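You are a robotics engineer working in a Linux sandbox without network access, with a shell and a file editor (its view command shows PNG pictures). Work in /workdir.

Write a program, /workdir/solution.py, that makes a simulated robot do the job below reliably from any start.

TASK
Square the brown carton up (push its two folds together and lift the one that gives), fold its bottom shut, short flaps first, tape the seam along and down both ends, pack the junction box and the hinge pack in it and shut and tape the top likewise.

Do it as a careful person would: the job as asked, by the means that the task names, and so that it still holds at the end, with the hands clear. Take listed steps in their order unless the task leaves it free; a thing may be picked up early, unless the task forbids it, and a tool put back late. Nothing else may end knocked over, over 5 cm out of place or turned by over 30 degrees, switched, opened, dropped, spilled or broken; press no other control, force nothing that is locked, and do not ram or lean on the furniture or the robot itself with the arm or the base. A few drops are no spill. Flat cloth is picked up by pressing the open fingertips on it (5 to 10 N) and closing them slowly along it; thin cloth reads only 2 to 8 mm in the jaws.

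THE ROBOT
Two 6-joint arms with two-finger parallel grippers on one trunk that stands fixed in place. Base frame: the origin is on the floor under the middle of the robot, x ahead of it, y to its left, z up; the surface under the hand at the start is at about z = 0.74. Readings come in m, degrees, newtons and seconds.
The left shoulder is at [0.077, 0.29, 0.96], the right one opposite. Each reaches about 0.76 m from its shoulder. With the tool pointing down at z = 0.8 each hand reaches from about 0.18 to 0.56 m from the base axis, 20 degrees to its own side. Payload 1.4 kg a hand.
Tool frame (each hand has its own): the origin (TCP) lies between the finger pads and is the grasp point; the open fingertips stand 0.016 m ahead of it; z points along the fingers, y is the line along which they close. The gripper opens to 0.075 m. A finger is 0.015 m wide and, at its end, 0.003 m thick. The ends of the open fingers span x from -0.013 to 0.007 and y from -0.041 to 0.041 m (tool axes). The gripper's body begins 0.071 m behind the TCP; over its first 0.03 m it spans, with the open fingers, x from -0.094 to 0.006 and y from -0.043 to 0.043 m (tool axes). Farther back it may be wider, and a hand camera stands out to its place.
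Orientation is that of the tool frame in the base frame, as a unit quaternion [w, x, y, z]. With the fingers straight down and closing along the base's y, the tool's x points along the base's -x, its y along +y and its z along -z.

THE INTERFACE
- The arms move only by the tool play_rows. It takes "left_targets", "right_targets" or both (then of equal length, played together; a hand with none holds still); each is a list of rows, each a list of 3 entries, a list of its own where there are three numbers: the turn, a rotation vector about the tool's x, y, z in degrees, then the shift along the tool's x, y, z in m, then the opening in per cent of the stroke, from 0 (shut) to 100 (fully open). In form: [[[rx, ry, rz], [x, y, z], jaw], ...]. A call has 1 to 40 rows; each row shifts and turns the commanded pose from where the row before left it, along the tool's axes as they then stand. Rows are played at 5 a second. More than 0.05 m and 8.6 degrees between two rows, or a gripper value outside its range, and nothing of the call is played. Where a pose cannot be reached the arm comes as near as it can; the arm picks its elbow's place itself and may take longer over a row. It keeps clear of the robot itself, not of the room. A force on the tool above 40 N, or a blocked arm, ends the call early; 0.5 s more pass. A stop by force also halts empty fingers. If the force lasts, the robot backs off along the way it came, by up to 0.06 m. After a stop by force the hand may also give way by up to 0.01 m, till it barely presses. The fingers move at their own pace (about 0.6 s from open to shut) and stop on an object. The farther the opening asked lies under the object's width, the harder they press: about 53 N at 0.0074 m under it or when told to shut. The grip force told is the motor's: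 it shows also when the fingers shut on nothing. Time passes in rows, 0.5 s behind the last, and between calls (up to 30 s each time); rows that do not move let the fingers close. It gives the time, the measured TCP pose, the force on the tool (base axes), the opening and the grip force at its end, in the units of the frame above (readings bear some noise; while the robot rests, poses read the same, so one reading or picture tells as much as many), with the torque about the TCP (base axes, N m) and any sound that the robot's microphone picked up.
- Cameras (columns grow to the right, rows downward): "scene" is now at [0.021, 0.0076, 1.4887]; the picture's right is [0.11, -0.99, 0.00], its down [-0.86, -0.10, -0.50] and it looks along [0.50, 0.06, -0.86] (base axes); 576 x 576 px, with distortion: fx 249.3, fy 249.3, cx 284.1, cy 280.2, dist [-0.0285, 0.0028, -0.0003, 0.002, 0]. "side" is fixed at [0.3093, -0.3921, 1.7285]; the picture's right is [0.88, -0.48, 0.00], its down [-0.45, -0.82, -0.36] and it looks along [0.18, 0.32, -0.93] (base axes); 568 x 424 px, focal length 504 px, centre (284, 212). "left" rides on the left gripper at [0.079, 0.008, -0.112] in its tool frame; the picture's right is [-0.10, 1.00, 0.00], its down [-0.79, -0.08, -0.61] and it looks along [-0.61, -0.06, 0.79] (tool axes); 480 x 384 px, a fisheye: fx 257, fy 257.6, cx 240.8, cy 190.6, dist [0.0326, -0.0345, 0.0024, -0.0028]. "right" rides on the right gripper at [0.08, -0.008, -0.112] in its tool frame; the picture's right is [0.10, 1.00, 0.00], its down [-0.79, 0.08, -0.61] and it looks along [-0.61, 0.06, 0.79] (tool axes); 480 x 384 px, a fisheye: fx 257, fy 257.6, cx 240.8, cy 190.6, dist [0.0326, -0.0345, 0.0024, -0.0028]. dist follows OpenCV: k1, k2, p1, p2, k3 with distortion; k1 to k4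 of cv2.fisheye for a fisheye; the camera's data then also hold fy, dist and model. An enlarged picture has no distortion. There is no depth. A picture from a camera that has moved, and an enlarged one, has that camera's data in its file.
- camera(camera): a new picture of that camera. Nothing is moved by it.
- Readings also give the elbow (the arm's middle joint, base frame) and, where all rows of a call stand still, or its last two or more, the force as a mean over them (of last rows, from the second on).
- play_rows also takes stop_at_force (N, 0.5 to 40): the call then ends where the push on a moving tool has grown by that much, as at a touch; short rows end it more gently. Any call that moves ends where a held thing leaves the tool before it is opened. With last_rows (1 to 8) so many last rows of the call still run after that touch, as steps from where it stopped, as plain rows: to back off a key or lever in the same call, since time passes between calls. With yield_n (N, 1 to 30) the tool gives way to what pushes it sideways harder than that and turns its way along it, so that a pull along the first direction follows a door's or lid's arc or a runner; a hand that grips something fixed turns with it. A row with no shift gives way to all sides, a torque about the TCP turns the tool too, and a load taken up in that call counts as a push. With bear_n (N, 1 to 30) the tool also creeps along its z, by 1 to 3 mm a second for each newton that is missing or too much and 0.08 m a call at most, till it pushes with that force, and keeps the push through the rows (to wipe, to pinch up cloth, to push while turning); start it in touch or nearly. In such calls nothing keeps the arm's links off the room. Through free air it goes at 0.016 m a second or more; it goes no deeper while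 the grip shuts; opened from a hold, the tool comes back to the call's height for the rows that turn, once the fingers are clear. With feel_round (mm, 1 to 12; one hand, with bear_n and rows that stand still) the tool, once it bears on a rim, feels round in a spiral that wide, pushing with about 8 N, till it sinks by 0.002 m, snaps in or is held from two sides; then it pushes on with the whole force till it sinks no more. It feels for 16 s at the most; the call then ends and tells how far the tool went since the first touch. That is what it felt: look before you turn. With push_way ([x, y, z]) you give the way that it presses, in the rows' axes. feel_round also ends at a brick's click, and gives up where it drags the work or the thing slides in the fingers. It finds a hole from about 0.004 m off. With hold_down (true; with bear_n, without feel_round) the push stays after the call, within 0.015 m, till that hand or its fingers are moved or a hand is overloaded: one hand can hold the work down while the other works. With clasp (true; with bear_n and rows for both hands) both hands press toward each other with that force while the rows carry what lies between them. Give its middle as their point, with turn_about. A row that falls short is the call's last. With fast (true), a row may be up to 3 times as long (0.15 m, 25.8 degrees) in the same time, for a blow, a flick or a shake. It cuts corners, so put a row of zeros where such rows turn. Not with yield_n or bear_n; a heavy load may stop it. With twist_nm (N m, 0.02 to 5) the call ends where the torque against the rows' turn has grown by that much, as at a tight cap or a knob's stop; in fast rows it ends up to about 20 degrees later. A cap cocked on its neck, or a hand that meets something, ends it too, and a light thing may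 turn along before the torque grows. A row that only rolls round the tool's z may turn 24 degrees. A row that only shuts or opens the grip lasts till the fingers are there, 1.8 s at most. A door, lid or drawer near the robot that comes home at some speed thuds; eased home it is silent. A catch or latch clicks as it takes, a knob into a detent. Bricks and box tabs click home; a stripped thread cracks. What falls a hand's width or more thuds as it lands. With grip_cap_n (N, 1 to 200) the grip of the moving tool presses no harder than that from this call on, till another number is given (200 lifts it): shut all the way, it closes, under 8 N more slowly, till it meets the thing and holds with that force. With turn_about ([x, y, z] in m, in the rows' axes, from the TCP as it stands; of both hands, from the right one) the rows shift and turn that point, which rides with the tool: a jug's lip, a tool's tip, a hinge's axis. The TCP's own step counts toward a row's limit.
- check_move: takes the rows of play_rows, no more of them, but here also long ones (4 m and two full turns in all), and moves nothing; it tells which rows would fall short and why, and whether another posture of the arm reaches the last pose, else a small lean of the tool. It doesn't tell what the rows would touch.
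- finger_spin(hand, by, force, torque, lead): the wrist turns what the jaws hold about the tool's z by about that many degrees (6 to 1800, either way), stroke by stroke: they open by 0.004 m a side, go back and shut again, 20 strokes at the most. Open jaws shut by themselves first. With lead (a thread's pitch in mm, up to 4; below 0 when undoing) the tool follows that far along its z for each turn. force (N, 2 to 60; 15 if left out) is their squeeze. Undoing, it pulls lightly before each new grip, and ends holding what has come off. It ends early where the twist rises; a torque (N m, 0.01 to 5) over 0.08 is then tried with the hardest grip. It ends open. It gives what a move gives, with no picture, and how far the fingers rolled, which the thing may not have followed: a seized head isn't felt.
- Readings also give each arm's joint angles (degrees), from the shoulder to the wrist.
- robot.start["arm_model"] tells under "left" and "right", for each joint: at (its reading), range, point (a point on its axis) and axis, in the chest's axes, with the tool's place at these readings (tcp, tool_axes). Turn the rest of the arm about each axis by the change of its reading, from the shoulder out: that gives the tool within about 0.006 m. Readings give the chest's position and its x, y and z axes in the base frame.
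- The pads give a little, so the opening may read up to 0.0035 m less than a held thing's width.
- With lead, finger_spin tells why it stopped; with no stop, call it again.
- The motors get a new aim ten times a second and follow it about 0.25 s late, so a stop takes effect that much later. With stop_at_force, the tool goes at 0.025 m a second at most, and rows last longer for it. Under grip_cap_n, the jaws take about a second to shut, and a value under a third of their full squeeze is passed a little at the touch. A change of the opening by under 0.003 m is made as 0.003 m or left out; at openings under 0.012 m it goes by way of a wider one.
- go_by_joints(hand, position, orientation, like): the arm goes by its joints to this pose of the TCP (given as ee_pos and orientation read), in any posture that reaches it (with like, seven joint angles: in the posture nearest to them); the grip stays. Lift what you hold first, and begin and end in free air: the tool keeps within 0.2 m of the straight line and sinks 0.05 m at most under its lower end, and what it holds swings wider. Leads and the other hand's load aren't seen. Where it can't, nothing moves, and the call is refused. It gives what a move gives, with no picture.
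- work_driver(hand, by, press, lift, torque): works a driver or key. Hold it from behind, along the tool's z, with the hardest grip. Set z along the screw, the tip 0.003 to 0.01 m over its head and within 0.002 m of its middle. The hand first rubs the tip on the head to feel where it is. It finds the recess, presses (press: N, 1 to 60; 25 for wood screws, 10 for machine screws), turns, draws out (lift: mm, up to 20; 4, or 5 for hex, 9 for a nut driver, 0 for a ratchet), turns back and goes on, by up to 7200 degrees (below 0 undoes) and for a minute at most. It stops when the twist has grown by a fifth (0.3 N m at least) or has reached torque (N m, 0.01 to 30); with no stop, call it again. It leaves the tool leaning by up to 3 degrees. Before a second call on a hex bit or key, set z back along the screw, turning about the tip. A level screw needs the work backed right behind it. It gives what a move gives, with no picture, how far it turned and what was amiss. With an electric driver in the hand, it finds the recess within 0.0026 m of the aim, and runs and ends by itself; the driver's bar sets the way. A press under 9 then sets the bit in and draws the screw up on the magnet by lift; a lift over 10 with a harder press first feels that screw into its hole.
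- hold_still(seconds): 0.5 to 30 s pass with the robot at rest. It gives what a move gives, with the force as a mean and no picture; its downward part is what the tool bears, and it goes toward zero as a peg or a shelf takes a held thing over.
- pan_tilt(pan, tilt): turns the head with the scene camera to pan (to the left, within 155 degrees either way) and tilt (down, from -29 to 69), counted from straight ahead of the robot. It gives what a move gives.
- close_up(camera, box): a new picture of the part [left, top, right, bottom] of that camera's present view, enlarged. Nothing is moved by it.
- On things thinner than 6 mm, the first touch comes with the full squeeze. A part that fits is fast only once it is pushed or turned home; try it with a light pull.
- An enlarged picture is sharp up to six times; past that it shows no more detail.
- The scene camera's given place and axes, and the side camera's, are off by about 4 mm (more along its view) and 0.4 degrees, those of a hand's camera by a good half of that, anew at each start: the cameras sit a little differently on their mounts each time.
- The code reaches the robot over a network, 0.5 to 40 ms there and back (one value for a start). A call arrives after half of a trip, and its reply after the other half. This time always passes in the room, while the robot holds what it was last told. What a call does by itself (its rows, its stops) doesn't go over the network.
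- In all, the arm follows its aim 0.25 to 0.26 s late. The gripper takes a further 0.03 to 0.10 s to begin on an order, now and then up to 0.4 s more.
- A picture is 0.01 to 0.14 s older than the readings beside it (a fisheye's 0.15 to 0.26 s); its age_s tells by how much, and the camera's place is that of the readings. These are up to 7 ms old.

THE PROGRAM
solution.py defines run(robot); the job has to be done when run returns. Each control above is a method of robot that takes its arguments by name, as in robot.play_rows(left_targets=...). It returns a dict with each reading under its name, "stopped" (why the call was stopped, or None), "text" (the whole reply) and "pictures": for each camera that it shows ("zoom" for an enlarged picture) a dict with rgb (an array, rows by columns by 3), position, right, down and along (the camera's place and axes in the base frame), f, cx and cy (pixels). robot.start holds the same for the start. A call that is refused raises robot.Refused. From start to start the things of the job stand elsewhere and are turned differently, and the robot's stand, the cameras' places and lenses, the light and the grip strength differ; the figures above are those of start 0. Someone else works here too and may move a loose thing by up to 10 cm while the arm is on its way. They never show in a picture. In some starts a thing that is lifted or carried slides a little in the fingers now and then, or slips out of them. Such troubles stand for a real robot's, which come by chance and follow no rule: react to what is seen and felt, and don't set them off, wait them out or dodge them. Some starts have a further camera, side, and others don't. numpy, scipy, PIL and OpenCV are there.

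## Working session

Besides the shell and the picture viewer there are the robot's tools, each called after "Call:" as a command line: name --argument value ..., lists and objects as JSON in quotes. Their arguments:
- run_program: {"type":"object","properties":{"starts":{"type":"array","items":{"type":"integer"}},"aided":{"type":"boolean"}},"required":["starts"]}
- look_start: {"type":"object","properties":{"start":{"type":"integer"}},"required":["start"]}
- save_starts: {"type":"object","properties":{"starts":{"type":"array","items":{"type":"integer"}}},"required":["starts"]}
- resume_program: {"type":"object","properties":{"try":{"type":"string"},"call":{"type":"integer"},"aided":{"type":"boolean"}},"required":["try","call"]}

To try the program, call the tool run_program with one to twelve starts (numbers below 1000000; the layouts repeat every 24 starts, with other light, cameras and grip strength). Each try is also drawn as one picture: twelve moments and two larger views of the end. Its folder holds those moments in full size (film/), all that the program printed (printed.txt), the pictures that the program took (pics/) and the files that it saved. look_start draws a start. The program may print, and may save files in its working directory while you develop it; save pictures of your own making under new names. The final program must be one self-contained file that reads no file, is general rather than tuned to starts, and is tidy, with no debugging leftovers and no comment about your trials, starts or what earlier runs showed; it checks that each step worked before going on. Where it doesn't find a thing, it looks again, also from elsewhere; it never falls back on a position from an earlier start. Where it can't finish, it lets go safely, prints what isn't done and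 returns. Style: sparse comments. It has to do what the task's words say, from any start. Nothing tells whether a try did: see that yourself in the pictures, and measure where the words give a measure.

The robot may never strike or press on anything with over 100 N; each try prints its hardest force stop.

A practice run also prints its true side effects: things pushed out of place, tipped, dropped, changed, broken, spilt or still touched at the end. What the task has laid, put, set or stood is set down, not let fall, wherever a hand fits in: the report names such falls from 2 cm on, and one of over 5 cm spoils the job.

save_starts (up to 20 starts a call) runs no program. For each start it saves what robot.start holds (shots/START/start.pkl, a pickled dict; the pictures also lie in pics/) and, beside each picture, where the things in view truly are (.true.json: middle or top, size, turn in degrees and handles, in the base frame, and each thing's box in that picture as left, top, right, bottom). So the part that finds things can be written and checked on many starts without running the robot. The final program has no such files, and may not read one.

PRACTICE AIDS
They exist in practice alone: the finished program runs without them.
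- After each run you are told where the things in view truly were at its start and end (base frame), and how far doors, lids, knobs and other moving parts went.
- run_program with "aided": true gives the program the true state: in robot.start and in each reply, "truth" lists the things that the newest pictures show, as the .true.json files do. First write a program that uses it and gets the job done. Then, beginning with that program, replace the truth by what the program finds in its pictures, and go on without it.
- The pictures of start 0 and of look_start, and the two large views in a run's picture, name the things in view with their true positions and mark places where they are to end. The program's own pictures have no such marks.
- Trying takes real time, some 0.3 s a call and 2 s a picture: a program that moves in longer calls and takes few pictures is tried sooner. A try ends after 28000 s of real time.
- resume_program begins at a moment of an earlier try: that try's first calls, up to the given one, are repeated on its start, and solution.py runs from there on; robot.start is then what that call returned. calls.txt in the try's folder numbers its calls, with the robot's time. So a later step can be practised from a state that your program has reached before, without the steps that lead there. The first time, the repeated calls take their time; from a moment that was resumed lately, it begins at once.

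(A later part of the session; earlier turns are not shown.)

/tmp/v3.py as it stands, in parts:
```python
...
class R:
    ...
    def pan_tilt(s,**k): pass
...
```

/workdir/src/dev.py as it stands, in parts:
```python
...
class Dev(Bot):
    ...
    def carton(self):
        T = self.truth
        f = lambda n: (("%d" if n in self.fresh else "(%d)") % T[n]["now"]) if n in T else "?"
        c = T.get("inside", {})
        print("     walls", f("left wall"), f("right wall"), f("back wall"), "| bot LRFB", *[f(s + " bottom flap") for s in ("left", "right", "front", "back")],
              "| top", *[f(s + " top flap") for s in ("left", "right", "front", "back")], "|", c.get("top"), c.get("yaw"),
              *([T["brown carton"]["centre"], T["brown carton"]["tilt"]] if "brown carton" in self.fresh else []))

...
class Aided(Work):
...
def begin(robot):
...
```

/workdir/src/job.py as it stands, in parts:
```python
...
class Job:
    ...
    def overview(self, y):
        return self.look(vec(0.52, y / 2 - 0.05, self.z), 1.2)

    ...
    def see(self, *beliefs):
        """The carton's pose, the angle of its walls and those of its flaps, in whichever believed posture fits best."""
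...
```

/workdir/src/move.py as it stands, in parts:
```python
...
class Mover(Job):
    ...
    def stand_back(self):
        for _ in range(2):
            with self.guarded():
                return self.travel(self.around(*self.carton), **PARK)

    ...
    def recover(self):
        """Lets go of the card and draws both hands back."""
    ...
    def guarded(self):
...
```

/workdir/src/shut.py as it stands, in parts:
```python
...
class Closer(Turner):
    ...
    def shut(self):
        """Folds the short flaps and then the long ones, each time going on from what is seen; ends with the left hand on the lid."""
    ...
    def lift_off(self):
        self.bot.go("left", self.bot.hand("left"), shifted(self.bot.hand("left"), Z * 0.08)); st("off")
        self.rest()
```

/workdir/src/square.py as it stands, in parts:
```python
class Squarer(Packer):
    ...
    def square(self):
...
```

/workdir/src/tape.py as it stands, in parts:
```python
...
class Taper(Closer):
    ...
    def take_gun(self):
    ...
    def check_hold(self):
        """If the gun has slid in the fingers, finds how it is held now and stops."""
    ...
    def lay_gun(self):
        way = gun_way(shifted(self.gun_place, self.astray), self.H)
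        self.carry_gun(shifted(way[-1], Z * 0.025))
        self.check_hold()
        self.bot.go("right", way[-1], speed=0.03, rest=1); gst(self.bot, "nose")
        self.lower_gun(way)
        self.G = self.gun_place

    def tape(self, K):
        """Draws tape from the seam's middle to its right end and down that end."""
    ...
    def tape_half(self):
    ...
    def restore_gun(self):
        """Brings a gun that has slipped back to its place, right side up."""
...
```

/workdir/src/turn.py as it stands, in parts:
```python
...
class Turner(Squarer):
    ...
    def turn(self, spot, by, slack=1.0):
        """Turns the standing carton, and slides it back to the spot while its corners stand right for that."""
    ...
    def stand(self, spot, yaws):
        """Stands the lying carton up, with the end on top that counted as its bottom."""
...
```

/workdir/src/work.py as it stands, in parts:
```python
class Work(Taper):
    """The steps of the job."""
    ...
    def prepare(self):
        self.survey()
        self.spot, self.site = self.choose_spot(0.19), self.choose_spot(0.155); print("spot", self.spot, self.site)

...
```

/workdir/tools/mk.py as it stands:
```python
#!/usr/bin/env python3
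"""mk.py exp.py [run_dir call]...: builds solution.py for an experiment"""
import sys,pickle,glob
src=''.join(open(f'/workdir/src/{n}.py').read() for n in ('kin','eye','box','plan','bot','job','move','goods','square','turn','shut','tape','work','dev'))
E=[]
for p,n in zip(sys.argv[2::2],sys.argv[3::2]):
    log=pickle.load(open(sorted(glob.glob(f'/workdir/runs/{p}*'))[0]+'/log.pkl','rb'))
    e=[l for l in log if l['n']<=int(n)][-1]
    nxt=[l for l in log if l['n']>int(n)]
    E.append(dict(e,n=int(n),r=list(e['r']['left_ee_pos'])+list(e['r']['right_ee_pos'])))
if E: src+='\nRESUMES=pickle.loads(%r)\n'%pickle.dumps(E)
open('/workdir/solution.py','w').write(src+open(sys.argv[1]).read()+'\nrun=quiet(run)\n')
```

View /workdir/v/a.png

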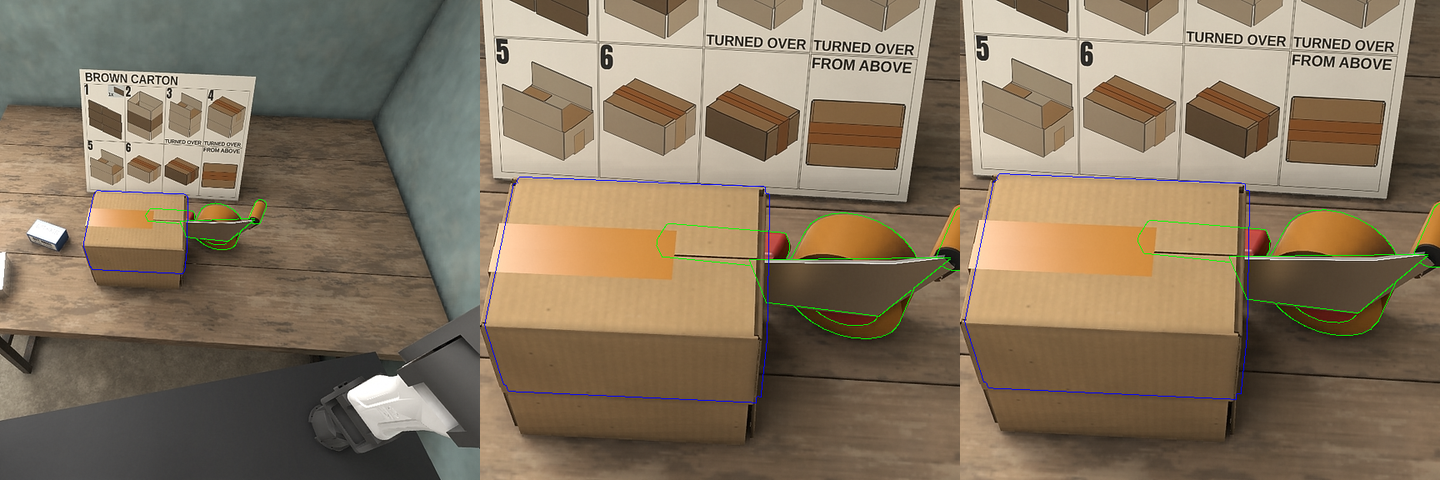

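```bash
cd /workdir && cat > exp/e102.py <<'E'
CAP=1100
def run(robot):
    b,j=begin(robot); rng=np.random.default_rng(int(robot.start["left_ee_pos"][0]*1e5)+SEED); left=[None]; plan=[None]
    def play_rows(**k):
        b.robot.n+=1
        if b.robot.n>CAP: raise RuntimeError("cap")
        rows=k.get("right_targets")
        if left[0] is not None and j.H is not None and rows:
            for i,r in enumerate(rows):
                left[0]-=np.linalg.norm(r[1])
                if left[0]<0:
                    left[0]=None; n=min(i+3,len(rows)); print(f"\nDROP call {b.robot.n} row {i}/{len(rows)}")
                    k={key:(v[:n] if key.endswith("targets") else v) for key,v in k.items()}
                    k["right_targets"]=[[r[0],r[1],r[2] if m<i else 36] for m,r in enumerate(rows[:n])]
                    robot.play_rows(**k); b.robot.n+=1
                    r=robot.play_rows(right_targets=[[[0,0,0],[0,0,0],0]])
                    r=dict({key:v for key,v in r.items() if key!="pictures"}); r["stopped"]="test: the held thing left the tool"
                    g=[t for t in r["truth"] if "gun" in t["name"]]; print("LANDED",*[(t["handles"][0],t["centre"],t["tilt"]) for t in g],r["right_opening"])
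                    return r
        return robot.play_rows(**k)
    b.robot.play_rows=play_rows
    def check(self):
        Work.check_hold(self); left[0],plan[0]=plan[0],None
    Aided.check_hold=check
    try:
        j.prepare(); j.square(); j.stand(j.site + X * 0.01, (-106, -98)); j.tape_half(); j.turn(j.spot,180,1.5)
        for k in range(5):
            plan[0]=rng.uniform(0.08,0.36)
            j.shut()
            with j.guarded():
                j.take_gun(); j.tape(j.carton[0]); j.lay_gun(); j.lift_off()
            left[0]=None
            j.see(); j.restore_gun(); j.see(); print("RESTORED",k,b.robot.n)
    except Halt as e: print('HALT',b.robot.n,e); j.recover(); j.stand_back(); j.overview(-0.3)
    finally:
        robot.pan_tilt(pan=120,tilt=0)
SEED=0
E
python3 tools/mk.py exp/e102.py
```

```text
(no output)
```

Call:
run_program --starts '[262,240,242,244,246,248,252,255,256,258]' --aided true

```text
start 262: the program ran to its end; ended at 783 s after 459 calls; force stops 0; side effects: none; picture: runs/172_start262/film.png
truly, at the start (base frame, m): brown carton middle [0.423, -0.138, 0.749], turned -38.0 degrees; junction box middle [0.473, 0.183, 0.768], turned 28.0 degrees; brown carton inside top [0.399, -0.169, 0.821], turned -38.0 degrees; hinge pack middle [0.608, 0.173, 0.764], turned -123.0 degrees; brown carton left bottom flap middle [0.352, -0.181, 0.755], turned to 0.0 degrees (shut 90.0, open 0.0); brown carton front bottom flap middle [0.373, -0.202, 0.749], turned to 0.0 degrees (shut 90.0, open 0.0); brown carton left wall middle [0.399, -0.119, 0.755], turned to 2.0 degrees (shut 90.0, open 0.0); brown carton back bottom flap middle [0.484, -0.288, 0.758], turned to 0.0 degrees (shut 90.0, open 0.0); brown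 carton left top flap middle [0.447, -0.058, 0.755], turned to 0.0 degrees (shut 90.0, open 0.0); brown carton front top flap middle [0.473, -0.074, 0.749], turned to 0.0 degrees (shut 90.0, open 0.0); brown carton back wall middle [0.533, -0.224, 0.758], turned to 178.0 degrees (shut 90.0, open 0.0); brown carton back top flap middle [0.583, -0.159, 0.758], turned to 0.0 degrees (shut 90.0, open 0.0); red tape gun middle [0.412, -0.466, 0.776], turned 1.0 degrees
truly, at the end (base frame, m): brown carton middle [0.573, -0.04, 0.864], turned 78.0 degrees; junction box middle [0.504, 0.295, 0.768], turned -1.0 degrees; brown carton inside top [0.503, -0.025, 0.903], turned 78.0 degrees; hinge pack middle [0.608, 0.173, 0.764], turned -123.0 degrees; brown carton right bottom flap middle [0.516, 0.042, 0.905], turned to 90.5 degrees (shut 90.0, open 0.0); brown carton right wall middle [0.525, 0.077, 0.864], turned to 88.1 degrees (shut 90.0, open 0.0); brown carton back bottom flap middle [0.469, -0.013, 0.909], turned to 90.3 degrees (shut 90.0, open 0.0); brown carton back wall middle [0.434, -0.006, 0.864], turned to 91.9 degrees (shut 90.0, open 0.0); brown carton right top flap middle [0.525, 0.076, 0.786], turned to 0.9 degrees (shut 90.0, open 0.0); brown carton front bottom flap middle [0.538, -0.033, 0.909], turned to 90.3 degrees (shut 90.0, open 0.0); brown carton back top flap middle [0.434, -0.006, 0.782], turned to -0.0 degrees (shut 90.0, open 0.0); brown carton left bottom flap middle [0.491, -0.088, 0.905], turned to 90.0 degrees (shut 90.0, open 0.0); brown carton left wall middle [0.482, -0.123, 0.864], turned to 88.1 degrees (shut 90.0, open 0.0); red tape gun middle [0.43, -0.478, 0.776], turned -1.0 degrees; brown carton front top flap middle [0.573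, -0.04, 0.782], turned to 1.1 degrees (shut 90.0, open 0.0); brown carton left top flap middle [0.482, -0.123, 0.786], turned to -0.9 degrees (shut 90.0, open 0.0)
truly, parts that move: brown carton left bottom flap turns from 90 (shut) to 0 (open) degrees: 0 at the start, 0 to 103 on the way, 90 at the end; brown carton front bottom flap turns from 90 (shut) to 0 (open) degrees: 0 at the start, 0 to 90.4 on the way, 90.3 at the end; brown carton left wall turns from 90 (shut) to 0 (open) degrees: 2 at the start, 2 to 135 on the way, 88.1 at the end; brown carton back bottom flap turns from 90 (shut) to 0 (open) degrees: 0 at the start, -40.4 to 90.4 on the way, 90.3 at the end; brown carton left top flap turns from 90 (shut) to 0 (open) degrees: 0 at the start, -1.5 to 0.3 on the way, -0.9 at the end; brown carton front top flap turns from 90 (shut) to 0 (open) degrees: 0 at the start, -0.7 to 2.9 on the way, 1.1 at the end; brown carton back wall turns from 90 (shut) to 0 (open) degrees: 178 at the start, 45 to 178 on the way, 91.9 at the end; brown carton back top flap turns from 90 (shut) to 0 (open) degrees: 0 at the start, -1.5 to 1.9 on the way, -0 at the end

start 240: the program ran to its end; ended at 828 s after 472 calls; force stops 0; side effects: none; picture: runs/172_start240/film.png
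truly, at the start (base frame, m): brown carton middle [0.459, -0.116, 0.736], turned -97.0 degrees; junction box middle [0.461, 0.146, 0.755], turned 44.0 degrees; brown carton inside top [0.42, -0.111, 0.808], turned -97.0 degrees; hinge pack middle [0.564, 0.109, 0.751], turned 101.0 degrees; brown carton back bottom flap middle [0.361, -0.245, 0.745], turned to 0.0 degrees (shut 90.0, open 0.0); brown carton back wall middle [0.442, -0.255, 0.745], turned to 178.0 degrees (shut 90.0, open 0.0); brown carton front bottom flap middle [0.378, -0.106, 0.736], turned to 0.0 degrees (shut 90.0, open 0.0); brown carton left bottom flap middle [0.386, -0.077, 0.742], turned to 0.0 degrees (shut 90.0, open 0.0); brown carton left wall middle [0.463, -0.086, 0.742], turned to 2.0 degrees (shut 90.0, open 0.0); brown carton back top flap middle [0.522, -0.265, 0.745], turned to 0.0 degrees (shut 90.0, open 0.0); brown carton front top flap middle [0.54, -0.126, 0.736], turned to 0.0 degrees (shut 90.0, open 0.0); brown carton left top flap middle [0.54, -0.096, 0.742], turned to 0.0 degrees (shut 90.0, open 0.0); red tape gun middle [0.483, -0.47, 0.763], turned -24.0 degrees
truly, at the end (base frame, m): brown carton middle [0.543, -0.069, 0.851], turned 66.0 degrees; junction box middle [0.51, 0.303, 0.755], turned 0.0 degrees; brown carton inside top [0.477, -0.04, 0.89], turned 66.0 degrees; hinge pack middle [0.579, 0.194, 0.751], turned 168.0 degrees; brown carton right bottom flap middle [0.503, 0.021, 0.892], turned to 90.0 degrees (shut 90.0, open 0.0); brown carton back bottom flap middle [0.444, -0.024, 0.896], turned to 90.3 degrees (shut 90.0, open 0.0); brown carton right wall middle [0.518, 0.054, 0.851], turned to 89.4 degrees (shut 90.0, open 0.0); brown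 carton back wall middle [0.412, -0.01, 0.851], turned to 90.6 degrees (shut 90.0, open 0.0); brown carton front bottom flap middle [0.51, -0.055, 0.896], turned to 90.3 degrees (shut 90.0, open 0.0); brown carton right top flap middle [0.518, 0.053, 0.773], turned to 1.0 degrees (shut 90.0, open 0.0); brown carton back top flap middle [0.411, -0.01, 0.769], turned to -0.3 degrees (shut 90.0, open 0.0); brown carton left bottom flap middle [0.451, -0.1, 0.892], turned to 90.0 degrees (shut 90.0, open 0.0); brown carton left wall middle [0.436, -0.133, 0.851], turned to 89.4 degrees (shut 90.0, open 0.0); brown carton front top flap middle [0.542, -0.069, 0.769], turned to 1.0 degrees (shut 90.0, open 0.0); brown carton left top flap middle [0.436, -0.133, 0.773], turned to -0.5 degrees (shut 90.0, open 0.0)
truly, parts that move: brown carton back bottom flap turns from 90 (shut) to 0 (open) degrees: 0 at the start, -24.8 to 90.4 on the way, 90.3 at the end; brown carton back wall turns from 90 (shut) to 0 (open) degrees: 178 at the start, 45 to 178 on the way, 90.6 at the end; brown carton front bottom flap turns from 90 (shut) to 0 (open) degrees: 0 at the start, 0 to 90.4 on the way, 90.3 at the end; brown carton left bottom flap turns from 90 (shut) to 0 (open) degrees: 0 at the start, 0 to 101.8 on the way, 90 at the end; brown carton left wall turns from 90 (shut) to 0 (open) degrees: 2 at the start, 2 to 135 on the way, 89.4 at the end; brown carton back top flap turns from 90 (shut) to 0 (open) degrees: 0 at the start, -3.2 to 2.7 on the way, -0.3 at the end; brown carton front top flap turns from 90 (shut) to 0 (open) degrees: 0 at the start, -1.3 to 4 on the way, 1 at the end; brown carton left top flap turns from 90 (shut) to 0 (open) degrees: 0 at the start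, -3.2 to 0 on the way, -0.5 at the end

start 242: the program ran to its end; ended at 811 s after 469 calls; force stops 0; side effects: none; picture: runs/172_start242/film.png
truly, at the start (base frame, m): brown carton middle [0.451, -0.108, 0.742], turned -91.0 degrees; junction box middle [0.464, 0.092, 0.761], turned -3.0 degrees; brown carton inside top [0.411, -0.108, 0.814], turned -91.0 degrees; hinge pack middle [0.573, 0.054, 0.757], turned 57.0 degrees; brown carton back bottom flap middle [0.368, -0.247, 0.751], turned to 0.0 degrees (shut 90.0, open 0.0); brown carton front bottom flap middle [0.37, -0.107, 0.742], turned to 0.0 degrees (shut 90.0, open 0.0); brown carton left bottom flap middle [0.374, -0.077, 0.748], turned to 0.0 degrees (shut 90.0, open 0.0); brown carton back wall middle [0.449, -0.248, 0.751], turned to 178.0 degrees (shut 90.0, open 0.0); brown carton left wall middle [0.451, -0.078, 0.748], turned to 2.0 degrees (shut 90.0, open 0.0); brown carton back top flap middle [0.53, -0.249, 0.751], turned to 0.0 degrees (shut 90.0, open 0.0); brown carton front top flap middle [0.532, -0.109, 0.742], turned to 0.0 degrees (shut 90.0, open 0.0); brown carton left top flap middle [0.529, -0.079, 0.748], turned to 0.0 degrees (shut 90.0, open 0.0); red tape gun middle [0.415, -0.498, 0.769], turned 11.0 degrees; leaflet middle [0.757, -0.242, 0.873], turned -103.0 degrees
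truly, at the end (base frame, m): brown carton middle [0.576, -0.043, 0.857], turned 78.0 degrees; junction box middle [0.514, 0.281, 0.761], turned -3.0 degrees; brown carton inside top [0.505, -0.028, 0.896], turned 78.0 degrees; hinge pack middle [0.587, 0.18, 0.757], turned -13.0 degrees; brown carton right bottom flap middle [0.518, 0.04, 0.899], turned to 90.0 degrees (shut 90.0, open 0.0); brown carton right wall middle [0.527, 0.075, 0.857], turned to 87.4 degrees (shut 90.0, open 0.0); brown carton back bottom flap middle [0.471, -0.015, 0.902], turned to 90.3 degrees (shut 90.0, open 0.0); brown carton back wall middle [0.436, -0.008, 0.857], turned to 92.6 degrees (shut 90.0, open 0.0); brown carton right top flap middle [0.527, 0.074, 0.779], turned to 1.0 degrees (shut 90.0, open 0.0); brown carton front bottom flap middle [0.541, -0.036, 0.902], turned to 90.3 degrees (shut 90.0, open 0.0); brown carton back top flap middle [0.436, -0.008, 0.776], turned to 0.2 degrees (shut 90.0, open 0.0); brown carton left bottom flap middle [0.494, -0.09, 0.899], turned to 90.0 degrees (shut 90.0, open 0.0); brown carton left wall middle [0.485, -0.125, 0.857], turned to 87.4 degrees (shut 90.0, open 0.0); red tape gun middle [0.446, -0.499, 0.769], turned 11.0 degrees; brown carton front top flap middle [0.575, -0.043, 0.776], turned to 1.4 degrees (shut 90.0, open 0.0); brown carton left top flap middle [0.485, -0.125, 0.779], turned to -0.0 degrees (shut 90.0, open 0.0)
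truly, parts that move: brown carton back bottom flap turns from 90 (shut) to 0 (open) degrees: 0 at the start, -38.5 to 90.4 on the way, 90.3 at the end; brown carton front bottom flap turns from 90 (shut) to 0 (open) degrees: 0 at the start, 0 to 90.3 on the way, 90.3 at the end; brown carton left bottom flap turns from 90 (shut) to 0 (open) degrees: 0 at the start, 0 to 99.4 on the way, 90 at the end; brown carton back wall turns from 90 (shut) to 0 (open) degrees: 178 at the start, 45 to 178 on the way, 92.6 at the end; brown carton left wall turns from 90 (shut) to 0 (open) degrees: 2 at the start, 2 to 135 on the way, 87.4 at the end; brown carton back top flap turns from 90 (shut) to 0 (open) degrees: 0 at the start, -3.2 to 1.9 on the way, 0.2 at the end; brown carton front top flap turns from 90 (shut) to 0 (open) degrees: 0 at the start, -1.3 to 5.8 on the way, 1.4 at the end; brown carton left top flap turns from 90 (shut) to 0 (open) degrees: 0 at the start, -3.1 to 0 on the way, -0 at the end

start 244: the program ran to its end; ended at 832 s after 466 calls; force stops 0; side effects: none; picture: runs/172_start244/film.png
truly, at the start (base frame, m): brown carton middle [0.497, -0.076, 0.74], turned -59.0 degrees; junction box middle [0.411, 0.196, 0.759], turned -165.0 degrees; brown carton inside top [0.463, -0.096, 0.811], turned -59.0 degrees; hinge pack middle [0.579, 0.193, 0.755], turned -120.0 degrees; brown carton left bottom flap middle [0.415, -0.09, 0.746], turned to 0.0 degrees (shut 90.0, open 0.0); brown carton front bottom flap middle [0.427, -0.118, 0.74], turned to 0.0 degrees (shut 90.0, open 0.0); brown carton left wall middle [0.481, -0.05, 0.746], turned to 2.0 degrees (shut 90.0, open 0.0); brown carton back bottom flap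 middle [0.499, -0.238, 0.748], turned to 0.0 degrees (shut 90.0, open 0.0); brown carton back wall middle [0.569, -0.196, 0.748], turned to 178.0 degrees (shut 90.0, open 0.0); brown carton left top flap middle [0.548, -0.01, 0.746], turned to 0.0 degrees (shut 90.0, open 0.0); brown carton front top flap middle [0.567, -0.034, 0.74], turned to 0.0 degrees (shut 90.0, open 0.0); brown carton back top flap middle [0.638, -0.154, 0.748], turned to 0.0 degrees (shut 90.0, open 0.0); red tape gun middle [0.558, -0.368, 0.767], turned -9.0 degrees
truly, at the end (base frame, m): brown carton middle [0.579, -0.063, 0.854], turned 71.0 degrees; junction box middle [0.515, 0.312, 0.759], turned -179.0 degrees; brown carton inside top [0.511, -0.04, 0.894], turned 71.0 degrees; hinge pack middle [0.579, 0.193, 0.755], turned -120.0 degrees; brown carton right bottom flap middle [0.532, 0.025, 0.896], turned to 90.5 degrees (shut 90.0, open 0.0); brown carton back bottom flap middle [0.478, -0.024, 0.9], turned to 90.3 degrees (shut 90.0, open 0.0); brown carton right wall middle [0.544, 0.059, 0.854], turned to 88.0 degrees (shut 90.0, open 0.0); brown carton back wall middle [0.444, -0.013, 0.854], turned to 92.0 degrees (shut 90.0, open 0.0); brown carton front bottom flap middle [0.545, -0.052, 0.9], turned to 90.3 degrees (shut 90.0, open 0.0); brown carton right top flap middle [0.544, 0.058, 0.777], turned to 0.9 degrees (shut 90.0, open 0.0); brown carton back top flap middle [0.444, -0.013, 0.773], turned to -1.1 degrees (shut 90.0, open 0.0); brown carton left bottom flap middle [0.492, -0.101, 0.896], turned to 90.0 degrees (shut 90.0, open 0.0); brown carton left wall middle [0.479, -0.134, 0.854], turned to 88.0 degrees (shut 90.0, open 0.0); brown carton front top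 flap middle [0.579, -0.063, 0.773], turned to 1.1 degrees (shut 90.0, open 0.0)
truly, parts that move: brown carton left bottom flap turns from 90 (shut) to 0 (open) degrees: 0 at the start, 0 to 97.2 on the way, 90 at the end; brown carton front bottom flap turns from 90 (shut) to 0 (open) degrees: 0 at the start, -0.1 to 90.4 on the way, 90.3 at the end; brown carton left wall turns from 90 (shut) to 0 (open) degrees: 2 at the start, 2 to 135 on the way, 88 at the end; brown carton back bottom flap turns from 90 (shut) to 0 (open) degrees: 0 at the start, -40.2 to 90.4 on the way, 90.3 at the end; brown carton back wall turns from 90 (shut) to 0 (open) degrees: 178 at the start, 45 to 178 on the way, 92 at the end; brown carton left top flap turns from 90 (shut) to 0 (open) degrees: 0 at the start, -2.4 to 1 on the way, 0.8 at the end; brown carton front top flap turns from 90 (shut) to 0 (open) degrees: 0 at the start, -0.9 to 6.9 on the way, 1.1 at the end; brown carton back top flap turns from 90 (shut) to 0 (open) degrees: 0 at the start, -2.7 to 1.5 on the way, -1.1 at the end

start 246: the program ran to its end; ended at 846 s after 480 calls; force stops 0; side effects: none; picture: runs/172_start246/film.png
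truly, at the start (base frame, m): brown carton middle [0.535, -0.228, 0.732], turned -124.0 degrees; junction box middle [0.564, -0.003, 0.752], turned -119.0 degrees; brown carton inside top [0.502, -0.206, 0.804], turned -124.0 degrees; hinge pack middle [0.673, -0.049, 0.748], turned -93.0 degrees; brown carton back bottom flap middle [0.389, -0.299, 0.741], turned to 0.0 degrees (shut 90.0, open 0.0); brown carton right bottom flap middle [0.376, -0.326, 0.735], turned to -0.0 degrees (shut 90.0, open 0.0); brown carton back wall middle [0.457, -0.344, 0.741], turned to 178.0 degrees (shut 90.0, open 0.0); brown carton front bottom flap middle [0.467, -0.183, 0.732], turned to 0.0 degrees (shut 90.0, open 0.0); brown carton back top flap middle [0.525, -0.389, 0.741], turned to 0.0 degrees (shut 90.0, open 0.0); brown carton left bottom flap middle [0.487, -0.16, 0.739], turned to 0.0 degrees (shut 90.0, open 0.0); brown carton left wall middle [0.551, -0.202, 0.739], turned to 2.0 degrees (shut 90.0, open 0.0); brown carton front top flap middle [0.602, -0.272, 0.732], turned to 0.0 degrees (shut 90.0, open 0.0); brown carton left top flap middle [0.616, -0.245, 0.739], turned to 0.0 degrees (shut 90.0, open 0.0); red tape gun middle [0.457, -0.625, 0.76], turned -14.0 degrees
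truly, at the end (base frame, m): brown carton middle [0.578, -0.056, 0.847], turned 72.0 degrees; junction box middle [0.642, 0.187, 0.752], turned 168.0 degrees; brown carton inside top [0.51, -0.035, 0.887], turned 72.0 degrees; hinge pack middle [0.52, 0.267, 0.748], turned -4.0 degrees; brown carton right bottom flap middle [0.529, 0.03, 0.889], turned to 90.0 degrees (shut 90.0, open 0.0); brown carton back bottom flap middle [0.476, -0.021, 0.893], turned to 90.3 degrees (shut 90.0, open 0.0); brown carton right wall middle [0.541, 0.064, 0.847], turned to 88.7 degrees (shut 90.0, open 0.0); brown carton back wall middle [0.442, -0.01, 0.847], turned to 91.3 degrees (shut 90.0, open 0.0); brown carton front bottom flap middle [0.544, -0.046, 0.893], turned to 90.3 degrees (shut 90.0, open 0.0); brown carton right top flap middle [0.541, 0.063, 0.77], turned to 0.9 degrees (shut 90.0, open 0.0); brown carton back top flap middle [0.442, -0.01, 0.766], turned to 0.4 degrees (shut 90.0, open 0.0); brown carton left bottom flap middle [0.491, -0.097, 0.889], turned to 90.0 degrees (shut 90.0, open 0.0); brown carton left wall middle [0.479, -0.13, 0.847], turned to 88.7 degrees (shut 90.0, open 0.0); brown carton front top flap middle [0.578, -0.056, 0.766], turned to 0.9 degrees (shut 90.0, open 0.0)
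truly, parts that move: brown carton back bottom flap turns from 90 (shut) to 0 (open) degrees: 0 at the start, -36.8 to 90.4 on the way, 90.3 at the end; brown carton right bottom flap turns from 90 (shut) to 0 (open) degrees: -0 at the start, -0.1 to 152 on the way, 90 at the end; brown carton back wall turns from 90 (shut) to 0 (open) degrees: 178 at the start, 45 to 178 on the way, 91.3 at the end; brown carton front bottom flap turns from 90 (shut) to 0 (open) degrees: 0 at the start, 0 to 90.3 on the way, 90.3 at the end; brown carton back top flap turns from 90 (shut) to 0 (open) degrees: 0 at the start, -1.8 to 1.4 on the way, 0.4 at the end; brown carton left bottom flap turns from 90 (shut) to 0 (open) degrees: 0 at the start, 0 to 96 on the way, 90 at the end; brown carton left wall turns from 90 (shut) to 0 (open) degrees: 2 at the start, 2 to 135 on the way, 88.7 at the end; brown carton front top flap turns from 90 (shut) to 0 (open) degrees: 0 at the start, 0 to 2.9 on the way, 0.9 at the end

start 248: the program ran to its end; ended at 993 s after 538 calls; force stops 0; side effects: none; picture: runs/172_start248/film.png
truly, at the start (base frame, m): brown carton middle [0.414, 0.121, 0.75], turned -33.0 degrees; junction box middle [0.337, 0.323, 0.769], turned -11.0 degrees; brown carton inside top [0.393, 0.088, 0.821], turned -33.0 degrees; hinge pack middle [0.438, 0.363, 0.765], turned -83.0 degrees; brown carton left bottom flap middle [0.347, 0.073, 0.756], turned to 0.0 degrees (shut 90.0, open 0.0); brown carton front bottom flap middle [0.37, 0.053, 0.75], turned to 0.0 degrees (shut 90.0, open 0.0); brown carton left top flap middle [0.432, 0.202, 0.756], turned to 0.0 degrees (shut 90.0, open 0.0); brown carton left wall middle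 [0.389, 0.137, 0.756], turned to 2.0 degrees (shut 90.0, open 0.0); brown carton back bottom flap middle [0.486, -0.024, 0.758], turned to 0.0 degrees (shut 90.0, open 0.0); brown carton front top flap middle [0.459, 0.189, 0.75], turned to 0.0 degrees (shut 90.0, open 0.0); brown carton back wall middle [0.531, 0.044, 0.758], turned to 178.0 degrees (shut 90.0, open 0.0); brown carton back top flap middle [0.576, 0.112, 0.758], turned to 0.0 degrees (shut 90.0, open 0.0)
truly, at the end (base frame, m): brown carton middle [0.603, 0.062, 0.864], turned 64.0 degrees; junction box middle [0.46, 0.513, 0.769], turned 29.0 degrees; brown carton inside top [0.538, 0.093, 0.904], turned 64.0 degrees; hinge pack middle [0.518, 0.415, 0.765], turned -166.0 degrees; brown carton back bottom flap middle [0.508, 0.113, 0.91], turned to 90.3 degrees (shut 90.0, open 0.0); brown carton back wall middle [0.475, 0.129, 0.864], turned to 92.0 degrees (shut 90.0, open 0.0); brown carton right bottom flap middle [0.567, 0.156, 0.906], turned to 90.1 degrees (shut 90.0, open 0.0); brown carton left bottom flap middle [0.511, 0.035, 0.906], turned to 90.0 degrees (shut 90.0, open 0.0); brown carton right wall middle [0.583, 0.187, 0.864], turned to 88.0 degrees (shut 90.0, open 0.0); brown carton front bottom flap middle [0.571, 0.078, 0.91], turned to 90.3 degrees (shut 90.0, open 0.0); brown carton back top flap middle [0.475, 0.129, 0.783], turned to -0.6 degrees (shut 90.0, open 0.0); brown carton left wall middle [0.495, 0.004, 0.864], turned to 88.0 degrees (shut 90.0, open 0.0); brown carton left top flap middle [0.494, 0.003, 0.787], turned to -1.0 degrees (shut 90.0, open 0.0); brown carton front top flap middle [0.602, 0.063, 0.783], turned to 0.9 degrees (shut 90.0, open 0.0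)
truly, parts that move: brown carton left bottom flap turns from 90 (shut) to 0 (open) degrees: 0 at the start, 0 to 101.2 on the way, 90 at the end; brown carton front bottom flap turns from 90 (shut) to 0 (open) degrees: 0 at the start, -2.6 to 90.3 on the way, 90.3 at the end; brown carton left top flap turns from 90 (shut) to 0 (open) degrees: 0 at the start, -2.6 to 0 on the way, -1 at the end; brown carton left wall turns from 90 (shut) to 0 (open) degrees: 2 at the start, 2 to 135 on the way, 88 at the end; brown carton back bottom flap turns from 90 (shut) to 0 (open) degrees: 0 at the start, -31.6 to 90.4 on the way, 90.3 at the end; brown carton front top flap turns from 90 (shut) to 0 (open) degrees: 0 at the start, -1 to 3.9 on the way, 0.9 at the end; brown carton back wall turns from 90 (shut) to 0 (open) degrees: 178 at the start, 45 to 178 on the way, 92 at the end; brown carton back top flap turns from 90 (shut) to 0 (open) degrees: 0 at the start, -2.7 to 1.9 on the way, -0.6 at the end

start 252: the program ran to its end; ended at 825 s after 470 calls; force stops 0; side effects: none; picture: runs/172_start252/film.png
truly, at the start (base frame, m): brown carton middle [0.54, -0.177, 0.739], turned -120.0 degrees; junction box middle [0.508, 0.024, 0.758], turned -85.0 degrees; brown carton inside top [0.506, -0.158, 0.811], turned -120.0 degrees; hinge pack middle [0.652, 0.101, 0.754], turned 86.0 degrees; brown carton back bottom flap middle [0.4, -0.259, 0.748], turned to 0.0 degrees (shut 90.0, open 0.0); brown carton back wall middle [0.471, -0.299, 0.748], turned to 178.0 degrees (shut 90.0, open 0.0); brown carton front bottom flap middle [0.47, -0.137, 0.739], turned to 0.0 degrees (shut 90.0, open 0.0); brown carton left bottom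 flap middle [0.488, -0.113, 0.745], turned to 0.0 degrees (shut 90.0, open 0.0); brown carton back top flap middle [0.542, -0.339, 0.748], turned to 0.0 degrees (shut 90.0, open 0.0); brown carton left wall middle [0.555, -0.151, 0.745], turned to 2.0 degrees (shut 90.0, open 0.0); brown carton front top flap middle [0.611, -0.218, 0.739], turned to 0.0 degrees (shut 90.0, open 0.0); brown carton left top flap middle [0.623, -0.189, 0.745], turned to 0.0 degrees (shut 90.0, open 0.0); red tape gun middle [0.511, -0.5, 0.766], turned 1.0 degrees
truly, at the end (base frame, m): brown carton middle [0.598, -0.051, 0.854], turned 78.0 degrees; junction box middle [0.507, 0.288, 0.758], turned -2.0 degrees; brown carton inside top [0.528, -0.035, 0.893], turned 78.0 degrees; hinge pack middle [0.587, 0.188, 0.754], turned 169.0 degrees; brown carton right bottom flap middle [0.542, 0.031, 0.895], turned to 90.0 degrees (shut 90.0, open 0.0); brown carton right wall middle [0.55, 0.065, 0.854], turned to 89.2 degrees (shut 90.0, open 0.0); brown carton back bottom flap middle [0.493, -0.026, 0.899], turned to 90.3 degrees (shut 90.0, open 0.0); brown carton back wall middle [0.458, -0.018, 0.854], turned to 90.8 degrees (shut 90.0, open 0.0); brown carton right top flap middle [0.55, 0.065, 0.776], turned to 1.0 degrees (shut 90.0, open 0.0); brown carton front bottom flap middle [0.564, -0.043, 0.899], turned to 90.3 degrees (shut 90.0, open 0.0); brown carton back top flap middle [0.458, -0.018, 0.772], turned to -0.5 degrees (shut 90.0, open 0.0); brown carton left bottom flap middle [0.515, -0.099, 0.895], turned to 90.0 degrees (shut 90.0, open 0.0); brown carton left wall middle [0.506, -0.134, 0.854], turned to 89.2 degrees (shut 90.0, open 0.0); brown carton front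 top flap middle [0.598, -0.05, 0.772], turned to 1.3 degrees (shut 90.0, open 0.0)
truly, parts that move: brown carton back bottom flap turns from 90 (shut) to 0 (open) degrees: 0 at the start, -36.4 to 90.4 on the way, 90.3 at the end; brown carton back wall turns from 90 (shut) to 0 (open) degrees: 178 at the start, 45 to 178 on the way, 90.8 at the end; brown carton front bottom flap turns from 90 (shut) to 0 (open) degrees: 0 at the start, -1.9 to 90.4 on the way, 90.3 at the end; brown carton left bottom flap turns from 90 (shut) to 0 (open) degrees: 0 at the start, 0 to 105.9 on the way, 90 at the end; brown carton back top flap turns from 90 (shut) to 0 (open) degrees: 0 at the start, -2.6 to 1.7 on the way, -0.5 at the end; brown carton left wall turns from 90 (shut) to 0 (open) degrees: 2 at the start, 2 to 135 on the way, 89.2 at the end; brown carton front top flap turns from 90 (shut) to 0 (open) degrees: 0 at the start, -0.5 to 5.9 on the way, 1.3 at the end; brown carton left top flap turns from 90 (shut) to 0 (open) degrees: 0 at the start, -2.6 to 1.1 on the way, 1 at the end

start 255: the program ran to its end; ended at 839 s after 480 calls; force stops 0; side effects: none; picture: runs/172_start255/film.png
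truly, at the start (base frame, m): brown carton middle [0.47, -0.144, 0.743], turned -87.0 degrees; junction box middle [0.493, 0.123, 0.762], turned 64.0 degrees; brown carton inside top [0.43, -0.146, 0.815], turned -87.0 degrees; hinge pack middle [0.606, 0.137, 0.758], turned 145.0 degrees; brown carton back bottom flap middle [0.397, -0.288, 0.752], turned to 0.0 degrees (shut 90.0, open 0.0); brown carton front bottom flap middle [0.388, -0.148, 0.743], turned to 0.0 degrees (shut 90.0, open 0.0); brown carton left bottom flap middle [0.39, -0.118, 0.749], turned to 0.0 degrees (shut 90.0, open 0.0); brown carton back wall middle [0.478, -0.283, 0.752], turned to 178.0 degrees (shut 90.0, open 0.0); brown carton left wall middle [0.468, -0.114, 0.749], turned to 2.0 degrees (shut 90.0, open 0.0); brown carton back top flap middle [0.559, -0.278, 0.752], turned to 0.0 degrees (shut 90.0, open 0.0); brown carton front top flap middle [0.551, -0.139, 0.743], turned to 0.0 degrees (shut 90.0, open 0.0); brown carton left top flap middle [0.545, -0.109, 0.749], turned to 0.0 degrees (shut 90.0, open 0.0); red tape gun middle [0.449, -0.501, 0.77], turned -13.0 degrees
truly, at the end (base frame, m): brown carton middle [0.552, -0.071, 0.858], turned 67.0 degrees; junction box middle [0.512, 0.301, 0.762], turned -179.0 degrees; brown carton inside top [0.486, -0.043, 0.897], turned 67.0 degrees; hinge pack middle [0.597, 0.2, 0.758], turned 170.0 degrees; brown carton right bottom flap middle [0.512, 0.019, 0.899], turned to 90.0 degrees (shut 90.0, open 0.0); brown carton back bottom flap middle [0.454, -0.026, 0.903], turned to 90.3 degrees (shut 90.0, open 0.0); brown carton right wall middle [0.527, 0.052, 0.858], turned to 88.7 degrees (shut 90.0, open 0.0); brown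 carton back wall middle [0.421, -0.012, 0.858], turned to 91.3 degrees (shut 90.0, open 0.0); brown carton front bottom flap middle [0.519, -0.057, 0.903], turned to 90.3 degrees (shut 90.0, open 0.0); brown carton right top flap middle [0.527, 0.051, 0.78], turned to 1.0 degrees (shut 90.0, open 0.0); brown carton back top flap middle [0.421, -0.012, 0.776], turned to 0.3 degrees (shut 90.0, open 0.0); brown carton left bottom flap middle [0.461, -0.103, 0.899], turned to 90.0 degrees (shut 90.0, open 0.0); brown carton left wall middle [0.446, -0.135, 0.858], turned to 88.7 degrees (shut 90.0, open 0.0); brown carton front top flap middle [0.551, -0.071, 0.776], turned to 1.1 degrees (shut 90.0, open 0.0); red tape gun middle [0.476, -0.516, 0.77], turned -14.0 degrees; brown carton left top flap middle [0.445, -0.136, 0.78], turned to -0.9 degrees (shut 90.0, open 0.0)
truly, parts that move: brown carton back bottom flap turns from 90 (shut) to 0 (open) degrees: 0 at the start, -40.6 to 90.4 on the way, 90.3 at the end; brown carton front bottom flap turns from 90 (shut) to 0 (open) degrees: 0 at the start, -0.3 to 90.3 on the way, 90.3 at the end; brown carton left bottom flap turns from 90 (shut) to 0 (open) degrees: 0 at the start, 0 to 99.7 on the way, 90 at the end; brown carton back wall turns from 90 (shut) to 0 (open) degrees: 178 at the start, 45 to 178 on the way, 91.3 at the end; brown carton left wall turns from 90 (shut) to 0 (open) degrees: 2 at the start, 2 to 135 on the way, 88.7 at the end; brown carton back top flap turns from 90 (shut) to 0 (open) degrees: 0 at the start, -1.2 to 1.3 on the way, 0.3 at the end; brown carton front top flap turns from 90 (shut) to 0 (open) degrees: 0 at the start, 0 to 2.4 on the way, 1.1 at the end; brown carton left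 top flap turns from 90 (shut) to 0 (open) degrees: 0 at the start, -1.3 to 0 on the way, -0.9 at the end

start 256: the program ran to its end; ended at 828 s after 475 calls; force stops 0; side effects: none; picture: runs/172_start256/film.png
truly, at the start (base frame, m): brown carton middle [0.519, -0.291, 0.749], turned -68.0 degrees; junction box middle [0.544, -0.055, 0.769], turned 119.0 degrees; brown carton inside top [0.482, -0.306, 0.821], turned -68.0 degrees; hinge pack middle [0.698, -0.039, 0.765], turned 114.0 degrees; brown carton left bottom flap middle [0.436, -0.292, 0.756], turned to 0.0 degrees (shut 90.0, open 0.0); brown carton front bottom flap middle [0.444, -0.322, 0.749], turned to 0.0 degrees (shut 90.0, open 0.0); brown carton left wall middle [0.508, -0.263, 0.756], turned to 2.0 degrees (shut 90.0, open 0.0); brown carton back bottom flap middle [0.496, -0.451, 0.758], turned to 0.0 degrees (shut 90.0, open 0.0); brown carton left top flap middle [0.58, -0.234, 0.756], turned to 0.0 degrees (shut 90.0, open 0.0); brown carton front top flap middle [0.595, -0.261, 0.749], turned to 0.0 degrees (shut 90.0, open 0.0); brown carton back wall middle [0.571, -0.421, 0.758], turned to 178.0 degrees (shut 90.0, open 0.0); brown carton back top flap middle [0.647, -0.391, 0.758], turned to 0.0 degrees (shut 90.0, open 0.0)
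truly, at the end (base frame, m): brown carton middle [0.594, -0.079, 0.864], turned 71.0 degrees; junction box middle [0.642, 0.197, 0.769], turned 171.0 degrees; brown carton inside top [0.526, -0.057, 0.904], turned 71.0 degrees; hinge pack middle [0.517, 0.228, 0.765], turned 172.0 degrees; brown carton right bottom flap middle [0.546, 0.01, 0.906], turned to 90.1 degrees (shut 90.0, open 0.0); brown carton right wall middle [0.559, 0.043, 0.864], turned to 87.2 degrees (shut 90.0, open 0.0); brown carton back wall middle [0.46, -0.027, 0.864], turned to 92.8 degrees (shut 90.0, open 0.0); brown carton back bottom flap middle [0.494, -0.039, 0.91], turned to 90.3 degrees (shut 90.0, open 0.0); brown carton right top flap middle [0.559, 0.043, 0.787], turned to 0.9 degrees (shut 90.0, open 0.0); brown carton back top flap middle [0.46, -0.027, 0.783], turned to -0.0 degrees (shut 90.0, open 0.0); brown carton front bottom flap middle [0.56, -0.068, 0.91], turned to 90.3 degrees (shut 90.0, open 0.0); brown carton left bottom flap middle [0.507, -0.117, 0.906], turned to 90.0 degrees (shut 90.0, open 0.0); brown carton left wall middle [0.494, -0.15, 0.864], turned to 87.2 degrees (shut 90.0, open 0.0)
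truly, parts that move: brown carton left bottom flap turns from 90 (shut) to 0 (open) degrees: 0 at the start, 0 to 92.5 on the way, 90 at the end; brown carton front bottom flap turns from 90 (shut) to 0 (open) degrees: 0 at the start, 0 to 90.3 on the way, 90.3 at the end; brown carton left wall turns from 90 (shut) to 0 (open) degrees: 2 at the start, 2 to 135 on the way, 87.2 at the end; brown carton back bottom flap turns from 90 (shut) to 0 (open) degrees: 0 at the start, -39.3 to 90.4 on the way, 90.3 at the end; brown carton left top flap turns from 90 (shut) to 0 (open) degrees: 0 at the start, -1.9 to 0 on the way, -1 at the end; brown carton front top flap turns from 90 (shut) to 0 (open) degrees: 0 at the start, -0.6 to 6 on the way, 1.2 at the end; brown carton back wall turns from 90 (shut) to 0 (open) degrees: 178 at the start, 45 to 178 on the way, 92.8 at the end; brown carton back top flap turns from 90 (shut) to 0 (open) degrees: 0 at the start, -1.9 to 1.7 on the way, -0 at the end

start 258: the program ran to its end; ended at 785 s after 457 calls; force stops 0; side effects: none; picture: runs/172_start258/film.png
truly, at the start (base frame, m): junction box middle [0.468, 0.012, 0.758], turned 3.0 degrees; brown carton inside top [0.449, -0.188, 0.81], turned -71.0 degrees; hinge pack middle [0.617, 0.016, 0.754], turned 113.0 degrees; brown carton left bottom flap middle [0.403, -0.171, 0.745], turned to 0.0 degrees (shut 90.0, open 0.0); brown carton front bottom flap middle [0.409, -0.201, 0.738], turned to 0.0 degrees (shut 90.0, open 0.0); brown carton back bottom flap middle [0.454, -0.333, 0.747], turned to 0.0 degrees (shut 90.0, open 0.0); brown carton left wall middle [0.476, -0.146, 0.745], turned to 2.0 degrees (shut 90.0, open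 0.0); brown carton back wall middle [0.531, -0.307, 0.747], turned to 178.0 degrees (shut 90.0, open 0.0); brown carton left top flap middle [0.55, -0.121, 0.745], turned to 0.0 degrees (shut 90.0, open 0.0); brown carton front top flap middle [0.563, -0.148, 0.738], turned to 0.0 degrees (shut 90.0, open 0.0); brown carton back top flap middle [0.608, -0.281, 0.747], turned to 0.0 degrees (shut 90.0, open 0.0); red tape gun middle [0.453, -0.563, 0.766], turned 1.0 degrees
truly, at the end (base frame, m): brown carton middle [0.537, -0.074, 0.853], turned 66.0 degrees; junction box middle [0.509, 0.277, 0.758], turned -2.0 degrees; brown carton inside top [0.471, -0.046, 0.893], turned 66.0 degrees; hinge pack middle [0.591, 0.179, 0.754], turned 165.0 degrees; brown carton right bottom flap middle [0.498, 0.017, 0.894], turned to 91.1 degrees (shut 90.0, open 0.0); brown carton back bottom flap middle [0.44, -0.028, 0.899], turned to 90.3 degrees (shut 90.0, open 0.0); brown carton right wall middle [0.513, 0.05, 0.853], turned to 88.4 degrees (shut 90.0, open 0.0); brown carton back wall middle [0.407, -0.013, 0.853], turned to 91.6 degrees (shut 90.0, open 0.0); brown carton front bottom flap middle [0.504, -0.06, 0.899], turned to 90.3 degrees (shut 90.0, open 0.0); brown carton right top flap middle [0.512, 0.049, 0.776], turned to 1.4 degrees (shut 90.0, open 0.0); brown carton back top flap middle [0.407, -0.013, 0.772], turned to -0.0 degrees (shut 90.0, open 0.0); brown carton left bottom flap middle [0.446, -0.105, 0.895], turned to 90.0 degrees (shut 90.0, open 0.0); brown carton left wall middle [0.431, -0.137, 0.853], turned to 88.4 degrees (shut 90.0, open 0.0); brown carton front top flap middle [0.537, -0.074, 0.772], turned to 1.0 degrees (shut 90.0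, open 0.0); brown carton left top flap middle [0.431, -0.137, 0.776], turned to 0.3 degrees (shut 90.0, open 0.0)
truly, parts that move: brown carton left bottom flap turns from 90 (shut) to 0 (open) degrees: 0 at the start, 0 to 106 on the way, 90 at the end; brown carton front bottom flap turns from 90 (shut) to 0 (open) degrees: 0 at the start, 0 to 90.4 on the way, 90.3 at the end; brown carton back bottom flap turns from 90 (shut) to 0 (open) degrees: 0 at the start, -25.7 to 90.5 on the way, 90.3 at the end; brown carton left wall turns from 90 (shut) to 0 (open) degrees: 2 at the start, 2 to 135 on the way, 88.4 at the end; brown carton back wall turns from 90 (shut) to 0 (open) degrees: 178 at the start, 45 to 178 on the way, 91.6 at the end; brown carton left top flap turns from 90 (shut) to 0 (open) degrees: 0 at the start, -3.2 to 0.3 on the way, 0.3 at the end; brown carton front top flap turns from 90 (shut) to 0 (open) degrees: 0 at the start, -1.7 to 4.5 on the way, 1 at the end; brown carton back top flap turns from 90 (shut) to 0 (open) degrees: 0 at the start, -3.4 to 2.9 on the way, -0 at the end
```

```bash
cd /workdir && cp final_171.py solution.py; grep -c DROP runs/172*/out.txt | tr '\n' ' '; grep -n -E "DROP|LANDED|RESTORED|HALT|!!|slid" runs/172_start262/out.txt | cut -c1-140 | head -30
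```

```text
runs/172_start240/out.txt:5 runs/172_start242/out.txt:5 runs/172_start244/out.txt:5 runs/172_start246/out.txt:5 runs/172_start248/out.txt:5 runs/172_start252/out.txt:5 runs/172_start255/out.txt:5 runs/172_start256/out.txt:5 runs/172_start258/out.txt:4 runs/172_start262/out.txt:5 8:slide 19 {'left': ([-0.14, 0.03], 19), 'right': ([0.05, -0.09], 19)}
92:slid [-1. -5.  4.] 0.51
95:slid [ -1. -11.   5.] 0.36
124:slid [-2. -5.  4.] 0.52
126:DROP call 257 row 8/15
127:LANDED ([0.458, -0.284, 1.083], [0.487, -0.214, 1.025], 89) 0.0256
128:!! stopped test: the held thing left the tool
129:!! recover test: the held thing left the 
130:slid [-2. 21.  8.] 0.51
131:slid [-2. -0.  8.] 0.52
137:RESTORED 0 280
163:slid [-2. -2.  2.] 0.54
165:DROP call 312 row 3/16
166:LANDED ([0.349, -0.332, 1.064], [0.393, -0.257, 1.023], 90) 0.0218
167:!! stopped test: the held thing left the tool
168:!! recover test: the held thing left the 
169:slid [-1. 12.  6.] 0.45
175:RESTORED 1 332
190:slid [-1. -4.  4.] 0.53
192:DROP call 353 row 13/16
193:LANDED ([0.407, -0.179, 1.107], [0.448, -0.103, 1.067], 91) 0.0218
194:!! stopped test: the held thing left the tool
195:!! recover test: the held thing left the 
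196:slid [-0.  8.  6.] 0.43
202:RESTORED 2 373
217:slid [-1. -3.  2.] 0.54
219:DROP call 394 row 3/16
220:LANDED ([0.354, -0.326, 1.06], [0.397, -0.252, 1.019], 91) 0.0218
221:!! stopped test: the held thing left the tool
222:!! recover test: the held thing left the 
```

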